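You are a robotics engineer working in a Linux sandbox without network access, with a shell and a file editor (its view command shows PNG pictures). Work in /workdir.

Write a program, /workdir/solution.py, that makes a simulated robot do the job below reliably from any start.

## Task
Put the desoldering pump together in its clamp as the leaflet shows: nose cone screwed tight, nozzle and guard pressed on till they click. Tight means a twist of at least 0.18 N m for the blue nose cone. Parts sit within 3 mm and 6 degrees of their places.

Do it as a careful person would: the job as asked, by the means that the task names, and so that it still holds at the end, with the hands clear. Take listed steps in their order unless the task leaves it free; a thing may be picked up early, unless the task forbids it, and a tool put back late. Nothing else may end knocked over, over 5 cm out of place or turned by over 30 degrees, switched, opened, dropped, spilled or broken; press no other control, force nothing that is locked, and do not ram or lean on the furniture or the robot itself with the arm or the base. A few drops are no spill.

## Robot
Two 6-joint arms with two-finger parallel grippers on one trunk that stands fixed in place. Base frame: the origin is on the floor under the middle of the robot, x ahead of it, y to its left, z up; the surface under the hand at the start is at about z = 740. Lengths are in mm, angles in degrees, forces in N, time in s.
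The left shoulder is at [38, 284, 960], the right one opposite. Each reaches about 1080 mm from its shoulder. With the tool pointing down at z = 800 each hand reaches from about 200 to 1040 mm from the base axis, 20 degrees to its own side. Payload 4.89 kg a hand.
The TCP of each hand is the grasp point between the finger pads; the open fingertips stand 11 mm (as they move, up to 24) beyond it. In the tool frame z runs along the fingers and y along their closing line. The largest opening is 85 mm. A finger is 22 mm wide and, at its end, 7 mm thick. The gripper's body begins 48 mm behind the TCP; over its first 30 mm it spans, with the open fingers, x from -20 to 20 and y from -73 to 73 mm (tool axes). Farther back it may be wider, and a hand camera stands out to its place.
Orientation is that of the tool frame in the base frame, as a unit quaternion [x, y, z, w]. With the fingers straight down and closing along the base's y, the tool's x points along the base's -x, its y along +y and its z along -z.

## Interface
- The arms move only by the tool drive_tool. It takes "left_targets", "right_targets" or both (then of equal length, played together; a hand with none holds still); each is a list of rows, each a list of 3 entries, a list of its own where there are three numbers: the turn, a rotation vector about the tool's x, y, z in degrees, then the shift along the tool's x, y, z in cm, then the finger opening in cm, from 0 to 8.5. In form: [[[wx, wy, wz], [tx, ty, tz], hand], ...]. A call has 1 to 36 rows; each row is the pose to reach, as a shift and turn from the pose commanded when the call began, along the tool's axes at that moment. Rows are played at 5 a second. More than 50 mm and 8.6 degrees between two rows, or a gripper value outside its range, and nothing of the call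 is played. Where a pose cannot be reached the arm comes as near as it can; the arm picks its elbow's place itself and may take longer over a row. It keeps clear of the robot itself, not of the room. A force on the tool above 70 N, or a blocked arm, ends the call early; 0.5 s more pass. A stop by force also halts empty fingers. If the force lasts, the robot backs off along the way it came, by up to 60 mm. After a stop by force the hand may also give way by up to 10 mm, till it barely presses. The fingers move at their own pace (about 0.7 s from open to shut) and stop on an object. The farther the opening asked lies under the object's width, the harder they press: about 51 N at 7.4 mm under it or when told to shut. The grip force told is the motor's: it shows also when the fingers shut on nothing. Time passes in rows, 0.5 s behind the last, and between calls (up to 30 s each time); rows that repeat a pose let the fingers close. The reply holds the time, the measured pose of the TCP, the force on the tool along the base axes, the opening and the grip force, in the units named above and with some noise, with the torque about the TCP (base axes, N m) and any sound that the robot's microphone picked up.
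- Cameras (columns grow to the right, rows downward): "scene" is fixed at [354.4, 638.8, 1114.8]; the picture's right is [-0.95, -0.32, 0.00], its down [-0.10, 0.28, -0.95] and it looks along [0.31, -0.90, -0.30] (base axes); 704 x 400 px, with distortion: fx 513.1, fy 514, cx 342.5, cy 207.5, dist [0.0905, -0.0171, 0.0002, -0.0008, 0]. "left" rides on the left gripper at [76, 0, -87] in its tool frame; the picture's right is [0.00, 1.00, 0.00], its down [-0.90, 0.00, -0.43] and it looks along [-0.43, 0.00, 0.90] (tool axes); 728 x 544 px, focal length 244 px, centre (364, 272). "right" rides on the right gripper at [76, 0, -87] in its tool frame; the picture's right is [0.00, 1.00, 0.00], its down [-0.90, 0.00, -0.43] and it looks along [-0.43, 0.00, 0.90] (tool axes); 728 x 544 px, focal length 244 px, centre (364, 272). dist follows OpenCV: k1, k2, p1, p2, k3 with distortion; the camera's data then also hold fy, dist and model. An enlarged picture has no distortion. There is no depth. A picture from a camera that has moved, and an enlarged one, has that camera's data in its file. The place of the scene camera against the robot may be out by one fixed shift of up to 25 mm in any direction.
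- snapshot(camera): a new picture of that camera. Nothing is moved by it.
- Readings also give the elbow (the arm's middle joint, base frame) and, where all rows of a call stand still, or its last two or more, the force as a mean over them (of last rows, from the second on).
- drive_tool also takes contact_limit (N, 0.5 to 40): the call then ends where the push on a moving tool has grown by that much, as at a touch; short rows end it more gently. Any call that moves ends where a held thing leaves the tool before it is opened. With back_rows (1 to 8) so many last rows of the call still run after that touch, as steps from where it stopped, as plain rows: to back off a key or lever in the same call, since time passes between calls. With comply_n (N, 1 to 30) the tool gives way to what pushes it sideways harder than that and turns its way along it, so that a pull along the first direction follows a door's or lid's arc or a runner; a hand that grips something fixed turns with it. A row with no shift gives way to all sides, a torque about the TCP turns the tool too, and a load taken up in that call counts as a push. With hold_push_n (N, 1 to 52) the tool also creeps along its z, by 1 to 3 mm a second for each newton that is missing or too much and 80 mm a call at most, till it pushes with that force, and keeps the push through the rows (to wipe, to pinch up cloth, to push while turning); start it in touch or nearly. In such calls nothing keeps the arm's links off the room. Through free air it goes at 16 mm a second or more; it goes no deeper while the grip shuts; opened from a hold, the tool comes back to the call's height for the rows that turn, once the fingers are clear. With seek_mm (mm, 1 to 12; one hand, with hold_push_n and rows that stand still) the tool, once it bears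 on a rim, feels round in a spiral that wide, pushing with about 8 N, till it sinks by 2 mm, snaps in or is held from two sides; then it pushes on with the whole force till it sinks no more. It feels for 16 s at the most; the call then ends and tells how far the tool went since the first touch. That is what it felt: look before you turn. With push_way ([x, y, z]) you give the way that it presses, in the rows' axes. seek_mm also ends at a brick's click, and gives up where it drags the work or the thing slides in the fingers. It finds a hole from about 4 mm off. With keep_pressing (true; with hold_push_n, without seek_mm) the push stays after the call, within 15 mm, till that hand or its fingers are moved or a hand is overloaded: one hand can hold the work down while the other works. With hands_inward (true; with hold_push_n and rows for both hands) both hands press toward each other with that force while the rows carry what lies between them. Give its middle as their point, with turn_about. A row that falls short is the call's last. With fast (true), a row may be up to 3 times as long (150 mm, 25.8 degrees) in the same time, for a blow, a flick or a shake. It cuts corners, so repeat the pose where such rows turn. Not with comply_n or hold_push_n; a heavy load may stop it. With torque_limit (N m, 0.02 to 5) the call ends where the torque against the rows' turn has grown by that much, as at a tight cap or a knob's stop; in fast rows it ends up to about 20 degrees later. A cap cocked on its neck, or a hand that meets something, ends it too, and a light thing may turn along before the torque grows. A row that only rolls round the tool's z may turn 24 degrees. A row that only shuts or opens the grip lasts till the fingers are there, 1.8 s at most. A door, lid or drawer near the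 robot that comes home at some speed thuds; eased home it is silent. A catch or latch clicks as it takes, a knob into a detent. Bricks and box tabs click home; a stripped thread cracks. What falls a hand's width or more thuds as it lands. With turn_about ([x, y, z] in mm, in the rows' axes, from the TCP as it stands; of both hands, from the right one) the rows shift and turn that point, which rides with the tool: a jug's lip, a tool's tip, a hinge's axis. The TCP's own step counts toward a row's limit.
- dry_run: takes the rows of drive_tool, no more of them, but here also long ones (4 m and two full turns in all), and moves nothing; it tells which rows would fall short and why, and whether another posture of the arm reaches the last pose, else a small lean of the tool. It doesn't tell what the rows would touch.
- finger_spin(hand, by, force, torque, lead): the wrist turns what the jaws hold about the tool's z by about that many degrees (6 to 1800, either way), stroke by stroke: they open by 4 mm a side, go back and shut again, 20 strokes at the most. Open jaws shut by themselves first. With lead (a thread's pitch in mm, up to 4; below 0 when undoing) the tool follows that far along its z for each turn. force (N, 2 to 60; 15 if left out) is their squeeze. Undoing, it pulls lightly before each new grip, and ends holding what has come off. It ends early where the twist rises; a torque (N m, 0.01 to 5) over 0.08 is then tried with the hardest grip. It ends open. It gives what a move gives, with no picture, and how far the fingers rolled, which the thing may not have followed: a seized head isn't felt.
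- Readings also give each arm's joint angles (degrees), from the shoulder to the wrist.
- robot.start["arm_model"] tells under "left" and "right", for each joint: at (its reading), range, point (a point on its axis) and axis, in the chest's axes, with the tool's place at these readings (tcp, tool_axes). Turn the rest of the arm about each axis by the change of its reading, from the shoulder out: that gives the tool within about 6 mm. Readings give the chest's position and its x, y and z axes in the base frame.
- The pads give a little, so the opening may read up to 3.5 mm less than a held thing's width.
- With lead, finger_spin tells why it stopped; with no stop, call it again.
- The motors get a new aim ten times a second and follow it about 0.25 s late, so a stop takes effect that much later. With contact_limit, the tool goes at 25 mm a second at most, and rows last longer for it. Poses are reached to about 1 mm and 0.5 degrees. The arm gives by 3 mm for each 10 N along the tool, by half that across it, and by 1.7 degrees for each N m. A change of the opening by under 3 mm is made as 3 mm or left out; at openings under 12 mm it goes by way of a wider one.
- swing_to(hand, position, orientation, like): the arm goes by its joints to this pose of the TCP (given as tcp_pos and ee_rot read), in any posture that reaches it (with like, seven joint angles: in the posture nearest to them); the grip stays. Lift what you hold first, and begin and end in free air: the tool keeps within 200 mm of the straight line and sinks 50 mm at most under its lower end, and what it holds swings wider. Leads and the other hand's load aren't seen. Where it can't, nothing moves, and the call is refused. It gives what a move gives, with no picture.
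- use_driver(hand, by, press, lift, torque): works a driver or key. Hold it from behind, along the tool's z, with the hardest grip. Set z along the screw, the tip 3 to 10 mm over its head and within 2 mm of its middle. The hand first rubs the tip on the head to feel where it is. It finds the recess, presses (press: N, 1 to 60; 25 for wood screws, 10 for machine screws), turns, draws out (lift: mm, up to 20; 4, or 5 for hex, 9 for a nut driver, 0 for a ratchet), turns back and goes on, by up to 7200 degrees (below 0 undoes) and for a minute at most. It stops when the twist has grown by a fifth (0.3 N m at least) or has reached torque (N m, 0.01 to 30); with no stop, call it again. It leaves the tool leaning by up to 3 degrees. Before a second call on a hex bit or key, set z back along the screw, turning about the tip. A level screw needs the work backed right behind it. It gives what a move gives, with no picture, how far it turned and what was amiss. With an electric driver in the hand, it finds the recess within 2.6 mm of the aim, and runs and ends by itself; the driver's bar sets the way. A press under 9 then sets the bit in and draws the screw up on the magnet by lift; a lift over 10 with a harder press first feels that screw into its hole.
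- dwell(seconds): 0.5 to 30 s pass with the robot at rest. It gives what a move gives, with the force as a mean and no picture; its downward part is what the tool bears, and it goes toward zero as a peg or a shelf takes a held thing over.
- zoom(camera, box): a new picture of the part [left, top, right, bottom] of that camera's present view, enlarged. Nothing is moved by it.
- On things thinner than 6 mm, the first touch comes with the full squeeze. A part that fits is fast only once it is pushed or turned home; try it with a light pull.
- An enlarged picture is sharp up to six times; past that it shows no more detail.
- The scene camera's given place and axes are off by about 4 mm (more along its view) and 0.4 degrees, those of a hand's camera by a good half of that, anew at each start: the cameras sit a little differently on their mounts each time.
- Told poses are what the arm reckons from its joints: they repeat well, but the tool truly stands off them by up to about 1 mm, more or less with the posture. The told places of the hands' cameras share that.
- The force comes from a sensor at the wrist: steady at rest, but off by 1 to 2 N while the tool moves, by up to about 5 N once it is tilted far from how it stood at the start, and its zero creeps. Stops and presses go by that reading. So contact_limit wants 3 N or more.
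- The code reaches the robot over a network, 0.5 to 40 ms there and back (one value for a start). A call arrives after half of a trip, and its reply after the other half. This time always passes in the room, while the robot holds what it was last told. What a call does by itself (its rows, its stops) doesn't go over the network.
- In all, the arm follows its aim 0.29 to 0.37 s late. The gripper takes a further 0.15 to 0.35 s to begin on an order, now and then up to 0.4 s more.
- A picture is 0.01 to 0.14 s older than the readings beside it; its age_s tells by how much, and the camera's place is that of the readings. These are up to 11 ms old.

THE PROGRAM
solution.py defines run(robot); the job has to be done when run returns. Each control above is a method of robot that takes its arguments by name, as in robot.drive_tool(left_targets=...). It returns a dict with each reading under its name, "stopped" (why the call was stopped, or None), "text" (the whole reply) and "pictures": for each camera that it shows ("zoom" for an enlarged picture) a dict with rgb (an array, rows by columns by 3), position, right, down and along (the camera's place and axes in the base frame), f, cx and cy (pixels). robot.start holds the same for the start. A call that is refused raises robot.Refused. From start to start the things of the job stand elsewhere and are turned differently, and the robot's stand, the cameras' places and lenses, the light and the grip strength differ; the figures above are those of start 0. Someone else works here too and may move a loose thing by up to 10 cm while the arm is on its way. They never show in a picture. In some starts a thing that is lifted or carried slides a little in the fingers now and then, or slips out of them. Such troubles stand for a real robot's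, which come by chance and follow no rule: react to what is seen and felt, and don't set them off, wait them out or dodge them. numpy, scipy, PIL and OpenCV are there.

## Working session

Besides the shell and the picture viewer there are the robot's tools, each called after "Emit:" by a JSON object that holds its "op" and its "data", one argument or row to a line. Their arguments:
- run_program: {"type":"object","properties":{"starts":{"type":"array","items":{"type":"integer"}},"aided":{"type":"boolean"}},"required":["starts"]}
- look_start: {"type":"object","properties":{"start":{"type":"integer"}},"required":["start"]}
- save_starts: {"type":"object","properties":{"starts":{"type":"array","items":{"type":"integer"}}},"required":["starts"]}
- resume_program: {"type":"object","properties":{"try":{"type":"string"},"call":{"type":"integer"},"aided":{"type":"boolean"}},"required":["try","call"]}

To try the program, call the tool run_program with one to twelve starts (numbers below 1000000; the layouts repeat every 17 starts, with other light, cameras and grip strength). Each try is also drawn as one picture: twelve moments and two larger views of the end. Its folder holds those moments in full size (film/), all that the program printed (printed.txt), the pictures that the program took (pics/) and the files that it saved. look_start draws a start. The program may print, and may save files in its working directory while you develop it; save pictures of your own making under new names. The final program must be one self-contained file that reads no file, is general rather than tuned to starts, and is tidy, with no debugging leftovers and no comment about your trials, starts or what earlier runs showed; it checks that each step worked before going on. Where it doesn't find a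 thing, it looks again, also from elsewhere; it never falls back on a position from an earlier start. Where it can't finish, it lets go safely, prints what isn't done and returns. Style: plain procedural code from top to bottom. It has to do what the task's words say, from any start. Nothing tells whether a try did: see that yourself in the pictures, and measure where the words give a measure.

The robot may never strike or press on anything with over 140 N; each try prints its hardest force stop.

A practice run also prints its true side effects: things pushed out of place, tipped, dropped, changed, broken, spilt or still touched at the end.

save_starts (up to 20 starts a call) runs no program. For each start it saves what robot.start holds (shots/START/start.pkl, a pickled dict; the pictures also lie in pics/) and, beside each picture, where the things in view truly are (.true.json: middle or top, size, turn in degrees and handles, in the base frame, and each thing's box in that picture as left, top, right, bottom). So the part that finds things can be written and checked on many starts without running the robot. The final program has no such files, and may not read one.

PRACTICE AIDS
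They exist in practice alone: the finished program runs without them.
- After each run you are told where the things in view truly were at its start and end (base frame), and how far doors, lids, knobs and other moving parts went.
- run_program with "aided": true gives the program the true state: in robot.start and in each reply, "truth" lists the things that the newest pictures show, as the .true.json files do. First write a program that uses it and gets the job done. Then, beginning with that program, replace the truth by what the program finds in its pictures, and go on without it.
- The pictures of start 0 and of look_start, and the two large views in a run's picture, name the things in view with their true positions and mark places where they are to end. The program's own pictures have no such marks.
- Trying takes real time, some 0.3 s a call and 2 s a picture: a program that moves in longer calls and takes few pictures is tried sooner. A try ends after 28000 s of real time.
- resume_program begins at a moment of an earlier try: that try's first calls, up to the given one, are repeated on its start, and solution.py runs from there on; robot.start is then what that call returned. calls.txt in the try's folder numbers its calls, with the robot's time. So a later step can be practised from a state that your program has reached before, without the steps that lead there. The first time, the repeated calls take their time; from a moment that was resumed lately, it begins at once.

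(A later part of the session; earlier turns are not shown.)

Emit:
{"op": "run_program", "data": {
  "starts": [72,68,70,69,76,81,71,73,74,75]
}}

```text
start 72: the program ran to its end; ended at 689 s after 305 calls; force stops 0; side effects: none; picture: runs/022_start72/film.png
truly, at the start (base frame, mm): clamped pump barrel middle [633.0, -99.0, 813.0], turned -97.0 degrees; long steel spring middle [745.0, 129.0, 796.0], turned -94.0 degrees; orange piston middle [740.0, 59.0, 775.0], turned -94.0 degrees; black piston seal middle [683.0, 133.0, 762.0], turned -94.0 degrees; red fibre gasket middle [678.0, 64.0, 760.0], turned -94.0 degrees; blue nose cone middle [672.0, -312.0, 772.0], turned 81.0 degrees; white nozzle middle [638.0, -247.0, 769.0], turned -104.0 degrees; yellow nozzle guard middle [621.0, -315.0, 763.0], turned -104.0 degrees; nozzle rest middle [660.0, -288.0, 751.0], turned -104.0 degrees; piston rest middle [713.0, 96.0, 755.0], turned -94.0 degrees; blue work t-shirt middle [875.0, 288.0, 783.0], its own corners (two of the hem, then the upper outer ends) [[979.0, 201.0, 742.0], [882.0, 289.0, 741.0], [929.0, 412.0, 741.0], [864.0, 177.0, 741.0]], the middle of its top edge [766.0, 342.0, 743.0], 14% lying open
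truly, at the end (base frame, mm): clamped pump barrel middle [634.0, -99.0, 813.0], turned -97.0 degrees; long steel spring middle [634.0, -100.0, 826.0], turned -112.0 degrees; orange piston middle [634.0, -99.0, 878.0], turned -120.0 degrees; black piston seal middle [634.0, -99.0, 889.0], turned -117.0 degrees; red fibre gasket middle [633.0, -99.0, 877.0], turned 169.0 degrees; blue nose cone middle [634.0, -99.0, 901.0], turned 111.0 degrees; white nozzle middle [741.0, -117.0, 755.0], turned -72.0 degrees; yellow nozzle guard middle [621.0, -315.0, 763.0], turned -104.0 degrees; nozzle rest middle [660.0, -288.0, 751.0], turned -104.0 degrees
nozzle: no clear way for the left hand
nozzle: no clear way for the left hand
nozzle: no clear way for the left hand
nozzle: no clear way for the left hand
Not fitted: nozzle, guard

start 68: the program ran to its end; ended at 640 s after 288 calls; force stops 0; side effects: none; picture: runs/022_start68/film.png
truly, at the start (base frame, mm): clamped pump barrel middle [634.0, -42.0, 813.0], turned 70.0 degrees; long steel spring middle [664.0, 172.0, 796.0], turned -101.0 degrees; orange piston middle [651.0, 103.0, 775.0], turned -101.0 degrees; black piston seal middle [603.0, 184.0, 762.0], turned -101.0 degrees; red fibre gasket middle [590.0, 115.0, 760.0], turned -101.0 degrees; blue nose cone middle [664.0, -181.0, 772.0], turned -33.0 degrees; white nozzle middle [644.0, -279.0, 756.0], turned -169.0 degrees; yellow nozzle guard middle [615.0, -232.0, 759.0], turned 86.0 degrees; blue work t-shirt middle [752.0, 356.0, 783.0], its own corners (two of the hem, then the upper outer ends) [[870.0, 288.0, 742.0], [759.0, 358.0, 741.0], [783.0, 487.0, 741.0], [761.0, 244.0, 741.0]], the middle of its top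 edge [635.0, 389.0, 743.0], 14% lying open; piston rest middle [628.0, 143.0, 755.0], turned -101.0 degrees; nozzle rest middle [624.0, -233.0, 751.0], turned -80.0 degrees
truly, at the end (base frame, mm): clamped pump barrel middle [634.0, -42.0, 813.0], turned 70.0 degrees; long steel spring middle [634.0, -42.0, 826.0], turned -137.0 degrees; orange piston middle [634.0, -42.0, 878.0], turned -118.0 degrees; black piston seal middle [634.0, -42.0, 890.0], turned -133.0 degrees; red fibre gasket middle [635.0, -42.0, 877.0], turned -86.0 degrees; blue nose cone middle [634.0, -42.0, 901.0], turned -13.0 degrees; white nozzle middle [634.0, -42.0, 935.0], turned -131.0 degrees; yellow nozzle guard middle [615.0, -232.0, 759.0], turned 86.0 degrees; nozzle rest middle [624.0, -233.0, 751.0], turned -80.0 degrees; piston rest middle [628.0, 143.0, 755.0], turned -101.0 degrees; desoldering pump leaflet middle [861.0, -41.0, 873.0], turned -96.0 degrees; blue work t-shirt middle [752.0, 356.0, 783.0], its own corners (two of the hem, then the upper outer ends) [[870.0, 288.0, 742.0], [759.0, 358.0, 741.0], [783.0, 487.0, 741.0], [761.0, 244.0, 741.0]], the middle of its top edge [635.0, 389.0, 743.0], 14% lying open
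nozzle: no clear way for the right hand
nozzle: no clear way for the right hand
nozzle: no clear way for the right hand
nozzle: no clear way for the right hand
right: no clear way for the right hand
right: no clear way for the right hand
right: no clear way for the right hand
right: no clear way for the right hand
Not fitted: nozzle, guard

start 70: the program ran to its end; ended at 864 s after 392 calls; force stops 0; side effects: none; picture: runs/022_start70/film.png
truly, at the start (base frame, mm): clamped pump barrel middle [712.0, 88.0, 813.0], turned -72.0 degrees; long steel spring middle [716.0, 288.0, 796.0], turned -82.0 degrees; orange piston middle [727.0, 219.0, 775.0], turned -82.0 degrees; black piston seal middle [655.0, 279.0, 762.0], turned -82.0 degrees; red fibre gasket middle [665.0, 209.0, 760.0], turned -82.0 degrees; blue nose cone middle [743.0, -136.0, 772.0], turned 141.0 degrees; white nozzle middle [761.0, -68.0, 756.0], turned -123.0 degrees; yellow nozzle guard middle [795.0, -58.0, 759.0], turned -150.0 degrees; piston rest middle [692.0, 249.0, 755.0], turned -82.0 degrees; nozzle rest middle [757.0, -112.0, 751.0], turned -83.0 degrees; blue work t-shirt middle [755.0, 493.0, 783.0], its own corners (two of the hem, then the upper outer ends) [[885.0, 453.0, 742.0], [761.0, 497.0, 741.0], [757.0, 628.0, 741.0], [789.0, 386.0, 741.0]], the middle of its top edge [634.0, 500.0, 743.0], 14% lying open
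truly, at the end (base frame, mm): clamped pump barrel middle [712.0, 87.0, 813.0], turned -70.0 degrees; long steel spring middle [712.0, 87.0, 826.0], turned -100.0 degrees; orange piston middle [712.0, 87.0, 878.0], turned -107.0 degrees; black piston seal middle [712.0, 87.0, 889.0], turned -98.0 degrees; red fibre gasket middle [712.0, 88.0, 877.0], turned -77.0 degrees; blue nose cone middle [712.0, 87.0, 901.0], turned 165.0 degrees; white nozzle middle [712.0, 87.0, 930.0], turned -162.0 degrees; yellow nozzle guard middle [712.0, 87.0, 937.0], turned -161.0 degrees; blue work t-shirt middle [755.0, 493.0, 783.0], its own corners (two of the hem, then the upper outer ends) [[885.0, 453.0, 742.0], [761.0, 497.0, 741.0], [757.0, 628.0, 741.0], [789.0, 386.0, 741.0]], the middle of its top edge [634.0, 500.0, 743.0], 14% lying open; piston rest middle [692.0, 249.0, 755.0], turned -82.0 degrees
guard: the guard did not go in
The pump is together.

start 69: the program ran to its end; ended at 729 s after 320 calls; force stops 0; side effects: none; picture: runs/022_start69/film.png
truly, at the start (base frame, mm): clamped pump barrel middle [631.0, -16.0, 813.0], turned -98.0 degrees; long steel spring middle [697.0, 215.0, 796.0], turned -97.0 degrees; orange piston middle [689.0, 145.0, 775.0], turned -97.0 degrees; black piston seal middle [636.0, 223.0, 762.0], turned -97.0 degrees; red fibre gasket middle [627.0, 153.0, 760.0], turned -97.0 degrees; blue nose cone middle [705.0, -200.0, 772.0], turned 74.0 degrees; white nozzle middle [653.0, -153.0, 756.0], turned -22.0 degrees; yellow nozzle guard middle [631.0, -217.0, 763.0], turned -92.0 degrees; nozzle rest middle [664.0, -183.0, 751.0], turned -92.0 degrees; piston rest middle [663.0, 184.0, 755.0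], turned -97.0 degrees; blue work t-shirt middle [778.0, 412.0, 783.0], its own corners (two of the hem, then the upper outer ends) [[899.0, 350.0, 742.0], [784.0, 415.0, 741.0], [803.0, 545.0, 741.0], [792.0, 301.0, 741.0]], the middle of its top edge [660.0, 440.0, 743.0], 14% lying open
truly, at the end (base frame, mm): clamped pump barrel middle [631.0, -16.0, 813.0], turned -97.0 degrees; long steel spring middle [630.0, -17.0, 826.0], turned -135.0 degrees; orange piston middle [631.0, -16.0, 878.0], turned -116.0 degrees; black piston seal middle [631.0, -16.0, 890.0], turned -131.0 degrees; red fibre gasket middle [631.0, -16.0, 877.0], turned -134.0 degrees; blue nose cone middle [631.0, -16.0, 901.0], turned 95.0 degrees; white nozzle middle [629.0, -17.0, 935.0], turned -163.0 degrees; yellow nozzle guard middle [631.0, -217.0, 763.0], turned -92.0 degrees; nozzle rest middle [664.0, -183.0, 751.0], turned -92.0 degrees; piston rest middle [663.0, 184.0, 755.0], turned -97.0 degrees; desoldering pump leaflet middle [893.0, -10.0, 873.0], turned -79.0 degrees
nozzle: no clear way for the right hand
nozzle: no clear way for the right hand
nozzle: no clear way for the right hand
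nozzle: no clear way for the right hand
right: no clear way for the right hand
right: no clear way for the right hand
right: no clear way for the right hand
right: no clear way for the right hand
Not fitted: nozzle, guard

start 76: the program ran to its end; ended at 368 s after 167 calls; force stops 0; side effects: none; picture: runs/022_start76/film.png
truly, at the start (base frame, mm): clamped pump barrel middle [676.0, -88.0, 813.0], turned -95.0 degrees; long steel spring middle [746.0, 153.0, 796.0], turned -86.0 degrees; orange piston middle [722.0, 147.0, 762.0], turned 28.0 degrees; black piston seal middle [684.0, 148.0, 762.0], turned -86.0 degrees; red fibre gasket middle [689.0, 78.0, 760.0], turned -86.0 degrees; blue nose cone middle [718.0, -283.0, 772.0], turned -32.0 degrees; white nozzle middle [694.0, -240.0, 769.0], turned -133.0 degrees; yellow nozzle guard middle [646.0, -290.0, 763.0], turned -133.0 degrees; piston rest middle [719.0, 115.0, 755.0], turned -86.0 degrees; nozzle rest middle [693.0, -287.0, 751.0], turned -133.0 degrees
truly, at the end (base frame, mm): clamped pump barrel middle [676.0, -88.0, 813.0], turned -95.0 degrees; long steel spring middle [676.0, -88.0, 827.0], turned -118.0 degrees; orange piston middle [675.0, -88.0, 881.0], turned 149.0 degrees; black piston seal middle [678.0, -90.0, 904.0], turned -119.0 degrees; red fibre gasket middle [689.0, 78.0, 760.0], turned -86.0 degrees; blue nose cone middle [718.0, -283.0, 772.0], turned -32.0 degrees; white nozzle middle [694.0, -240.0, 769.0], turned -133.0 degrees; yellow nozzle guard middle [646.0, -290.0, 763.0], turned -133.0 degrees; nozzle rest middle [693.0, -287.0, 751.0], turned -133.0 degrees; piston rest middle [718.0, 115.0, 755.0], turned -86.0 degrees
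seal: the seal is not on the barrel
seal: there is no room to take hold of the seal
seal: there is no room to take hold of the seal
seal: there is no room to take hold of the seal
Not fitted: seal, gasket, nose cone, nozzle, guard

start 81: the program ran to its end; ended at 1044 s after 462 calls; force stops 0; side effects: none; picture: runs/022_start81/film.png
truly, at the start (base frame, mm): clamped pump barrel middle [846.0, -21.0, 813.0], turned 42.0 degrees; long steel spring middle [917.0, 200.0, 796.0], turned -95.0 degrees; orange piston middle [922.0, 162.0, 773.0], turned -11.0 degrees; black piston seal middle [855.0, 205.0, 762.0], turned -95.0 degrees; red fibre gasket middle [849.0, 135.0, 760.0], turned -95.0 degrees; blue nose cone middle [914.0, -179.0, 772.0], turned -165.0 degrees; white nozzle middle [835.0, -164.0, 756.0], turned -58.0 degrees; yellow nozzle guard middle [827.0, -221.0, 759.0], turned -8.0 degrees; nozzle rest middle [873.0, -217.0, 751.0], turned -91.0 degrees
truly, at the end (base frame, mm): clamped pump barrel middle [846.0, -21.0, 813.0], turned 42.0 degrees; long steel spring middle [847.0, -22.0, 826.0], turned -123.0 degrees; orange piston middle [847.0, -22.0, 878.0], turned -93.0 degrees; black piston seal middle [847.0, -22.0, 890.0], turned -128.0 degrees; red fibre gasket middle [846.0, -21.0, 877.0], turned -124.0 degrees; blue nose cone middle [846.0, -21.0, 901.0], turned -155.0 degrees; white nozzle middle [846.0, -22.0, 932.0], turned -141.0 degrees; yellow nozzle guard middle [846.0, -22.0, 939.0], turned -170.0 degrees
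piston: the piston is not where it was
nozzle: the nozzle does not go home
nozzle: the nozzle does not go home
The pump is together.

start 71: the program ran to its end; ended at 892 s after 419 calls; force stops 0; side effects: none; picture: runs/022_start71/film.png
truly, at the start (base frame, mm): clamped pump barrel middle [662.0, -14.0, 813.0], turned 127.0 degrees; long steel spring middle [700.0, 226.0, 796.0], turned -85.0 degrees; orange piston middle [706.0, 156.0, 775.0], turned -85.0 degrees; black piston seal middle [638.0, 221.0, 762.0], turned -85.0 degrees; red fibre gasket middle [644.0, 151.0, 760.0], turned -85.0 degrees; blue nose cone middle [724.0, -206.0, 772.0], turned -88.0 degrees; white nozzle middle [663.0, -174.0, 769.0], turned -88.0 degrees; yellow nozzle guard middle [731.0, -162.0, 759.0], turned -84.0 degrees; piston rest middle [673.0, 188.0, 755.0], turned -85.0 degrees; blue work t-shirt middle [790.0, 405.0, 783.0], its own corners (two of the hem, then the upper outer ends) [[911.0, 342.0, 742.0], [797.0, 407.0, 741.0], [815.0, 537.0, 741.0], [805.0, 293.0, 741.0]], the middle of its top edge [672.0, 432.0, 743.0], 14% lying open; nozzle rest middle [696.0, -207.0, 751.0], turned -88.0 degrees
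truly, at the end (base frame, mm): clamped pump barrel middle [663.0, -14.0, 813.0], turned 127.0 degrees; long steel spring middle [663.0, -14.0, 826.0], turned -112.0 degrees; orange piston middle [663.0, -14.0, 878.0], turned -102.0 degrees; black piston seal middle [663.0, -14.0, 889.0], turned -116.0 degrees; red fibre gasket middle [663.0, -14.0, 877.0], turned -118.0 degrees; blue nose cone middle [663.0, -14.0, 901.0], turned -96.0 degrees; white nozzle middle [663.0, -14.0, 931.0], turned -66.0 degrees; yellow nozzle guard middle [663.0, -13.0, 937.0], turned -155.0 degrees; piston rest middle [673.0, 188.0, 755.0], turned -85.0 degrees; nozzle rest middle [696.0, -207.0, 751.0], turned -88.0 degrees
nozzle: the nozzle does not go home
nozzle: the nozzle does not go home
The pump is together.

start 73: the program ran to its end; ended at 768 s after 351 calls; force stops 0; side effects: none; picture: runs/022_start73/film.png
truly, at the start (base frame, mm): clamped pump barrel middle [648.0, 63.0, 813.0], turned 169.0 degrees; long steel spring middle [661.0, 287.0, 796.0], turned -82.0 degrees; orange piston middle [671.0, 218.0, 775.0], turned -82.0 degrees; black piston seal middle [600.0, 279.0, 762.0], turned -82.0 degrees; red fibre gasket middle [609.0, 209.0, 760.0], turned -82.0 degrees; blue nose cone middle [744.0, -83.0, 772.0], turned -163.0 degrees; white nozzle middle [751.0, -148.0, 756.0], turned 145.0 degrees; yellow nozzle guard middle [691.0, -144.0, 759.0], turned -9.0 degrees; piston rest middle [636.0, 248.0, 755.0], turned -82.0 degrees; blue work t-shirt middle [729.0, 498.0, 783.0], its own corners (two of the hem, then the upper outer ends) [[857.0, 451.0, 742.0], [736.0, 501.0, 741.0], [739.0, 632.0, 741.0], [757.0, 389.0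, 741.0]], the middle of its top edge [609.0, 511.0, 743.0], 14% lying open; nozzle rest middle [706.0, -127.0, 751.0], turned -78.0 degrees; desoldering pump leaflet middle [909.0, 122.0, 873.0], turned -85.0 degrees
truly, at the end (base frame, mm): clamped pump barrel middle [648.0, 63.0, 813.0], turned 169.0 degrees; long steel spring middle [648.0, 64.0, 826.0], turned -95.0 degrees; orange piston middle [648.0, 63.0, 878.0], turned -109.0 degrees; black piston seal middle [648.0, 63.0, 889.0], turned -105.0 degrees; red fibre gasket middle [648.0, 63.0, 877.0], turned -109.0 degrees; blue nose cone middle [648.0, 63.0, 901.0], turned -132.0 degrees; white nozzle middle [648.0, 63.0, 930.0], turned -124.0 degrees; yellow nozzle guard middle [648.0, 63.0, 937.0], turned -152.0 degrees; piston rest middle [636.0, 248.0, 755.0], turned -82.0 degrees; blue work t-shirt middle [729.0, 498.0, 783.0], its own corners (two of the hem, then the upper outer ends) [[857.0, 451.0, 742.0], [736.0, 501.0, 741.0], [739.0, 632.0, 741.0], [757.0, 389.0, 741.0]], the middle of its top edge [609.0, 511.0, 743.0], 14% lying open; nozzle rest middle [706.0, -127.0, 751.0], turned -78.0 degrees
seal: the fingers did not get hold of the seal
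The pump is together.

start 74: the program ran to its end; ended at 760 s after 331 calls; force stops 0; side effects: none; picture: runs/022_start74/film.png
truly, at the start (base frame, mm): clamped pump barrel middle [812.0, 49.0, 813.0], turned -6.0 degrees; long steel spring middle [778.0, 262.0, 796.0], turned -77.0 degrees; orange piston middle [794.0, 194.0, 775.0], turned -77.0 degrees; black piston seal middle [718.0, 248.0, 762.0], turned -77.0 degrees; red fibre gasket middle [733.0, 180.0, 760.0], turned -77.0 degrees; blue nose cone middle [881.0, -148.0, 772.0], turned -94.0 degrees; white nozzle middle [803.0, -184.0, 756.0], turned -18.0 degrees; yellow nozzle guard middle [825.0, -146.0, 759.0], turned 19.0 degrees; blue work t-shirt middle [822.0, 462.0, 783.0], its own corners (two of the hem, then the upper outer ends) [[953.0, 424.0, 742.0], [828.0, 465.0, 741.0], [821.0, 596.0, 741.0], [857.0, 356.0, 741.0]], the middle of its top edge [701.0, 466.0, 743.0], 14% lying open; piston rest middle [757.0, 221.0, 755.0], turned -77.0 degrees; nozzle rest middle [853.0, -147.0, 751.0], turned -94.0 degrees
truly, at the end (base frame, mm): clamped pump barrel middle [869.0, 220.0, 826.0], turned 10.0 degrees; long steel spring middle [874.0, 220.0, 838.0], turned -79.0 degrees; orange piston middle [889.0, 224.0, 887.0], turned -86.0 degrees; black piston seal middle [892.0, 224.0, 898.0], turned -86.0 degrees; red fibre gasket middle [888.0, 223.0, 886.0], turned -67.0 degrees; blue nose cone middle [895.0, 225.0, 909.0], turned -63.0 degrees; white nozzle middle [762.0, 79.0, 755.0], turned -159.0 degrees; yellow nozzle guard middle [825.0, -146.0, 759.0], turned 19.0 degrees; blue work t-shirt middle [822.0, 462.0, 783.0], its own corners (two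 of the hem, then the upper outer ends) [[953.0, 424.0, 742.0], [828.0, 465.0, 741.0], [821.0, 596.0, 741.0], [857.0, 356.0, 741.0]], the middle of its top edge [701.0, 466.0, 743.0], 14% lying open
nozzle: the nozzle sat askew
nozzle: no clear way for the right hand
nozzle: no clear way for the right hand
nozzle: no clear way for the right hand
Not fitted: nozzle, guard

start 75: the program ran to its end; ended at 741 s after 330 calls; force stops 0; side effects: none; picture: runs/022_start75/film.png
truly, at the start (base frame, mm): clamped pump barrel middle [610.0, -6.0, 813.0], turned 156.0 degrees; long steel spring middle [657.0, 218.0, 796.0], turned -97.0 degrees; orange piston middle [648.0, 149.0, 775.0], turned -97.0 degrees; black piston seal middle [596.0, 226.0, 762.0], turned -97.0 degrees; red fibre gasket middle [587.0, 157.0, 760.0], turned -97.0 degrees; blue nose cone middle [641.0, -230.0, 772.0], turned -112.0 degrees; white nozzle middle [583.0, -143.0, 756.0], turned -31.0 degrees; yellow nozzle guard middle [588.0, -230.0, 763.0], turned -95.0 degrees; nozzle rest middle [623.0, -198.0, 751.0], turned -95.0 degrees; desoldering pump leaflet middle [858.0, -65.0, 873.0], turned -88.0 degrees; piston rest middle [623.0, 187.0, 755.0], turned -97.0 degrees; blue work t-shirt middle [762.0, 399.0, 783.0], its own corners (two of the hem, then the upper outer ends) [[879.0, 328.0, 742.0], [769.0, 401.0, 741.0], [796.0, 529.0, 741.0], [769.0, 287.0, 741.0]], the middle of its top edge [646.0, 434.0, 743.0], 14% lying open
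truly, at the end (base frame, mm): clamped pump barrel middle [610.0, -5.0, 813.0], turned 156.0 degrees; long steel spring middle [610.0, -5.0, 826.0], turned -132.0 degrees; orange piston middle [610.0, -5.0, 878.0], turned -115.0 degrees; black piston seal middle [610.0, -5.0, 889.0], turned -130.0 degrees; red fibre gasket middle [610.0, -5.0, 877.0], turned -131.0 degrees; blue nose cone middle [610.0, -5.0, 901.0], turned -90.0 degrees; white nozzle middle [610.0, -5.0, 930.0], turned 180.0 degrees; yellow nozzle guard middle [588.0, -230.0, 763.0], turned -95.0 degrees; nozzle rest middle [623.0, -198.0, 751.0], turned -95.0 degrees; piston rest middle [623.0, 187.0, 755.0], turned -97.0 degrees; desoldering pump leaflet middle [858.0, -65.0, 873.0], turned -88.0 degrees
guard: no clear way for the right hand
guard: no clear way for the right hand
guard: no clear way for the right hand
guard: no clear way for the right hand
right: no clear way for the right hand
right: no clear way for the right hand
right: no clear way for the right hand
right: no clear way for the right hand
Not fitted: guard
```

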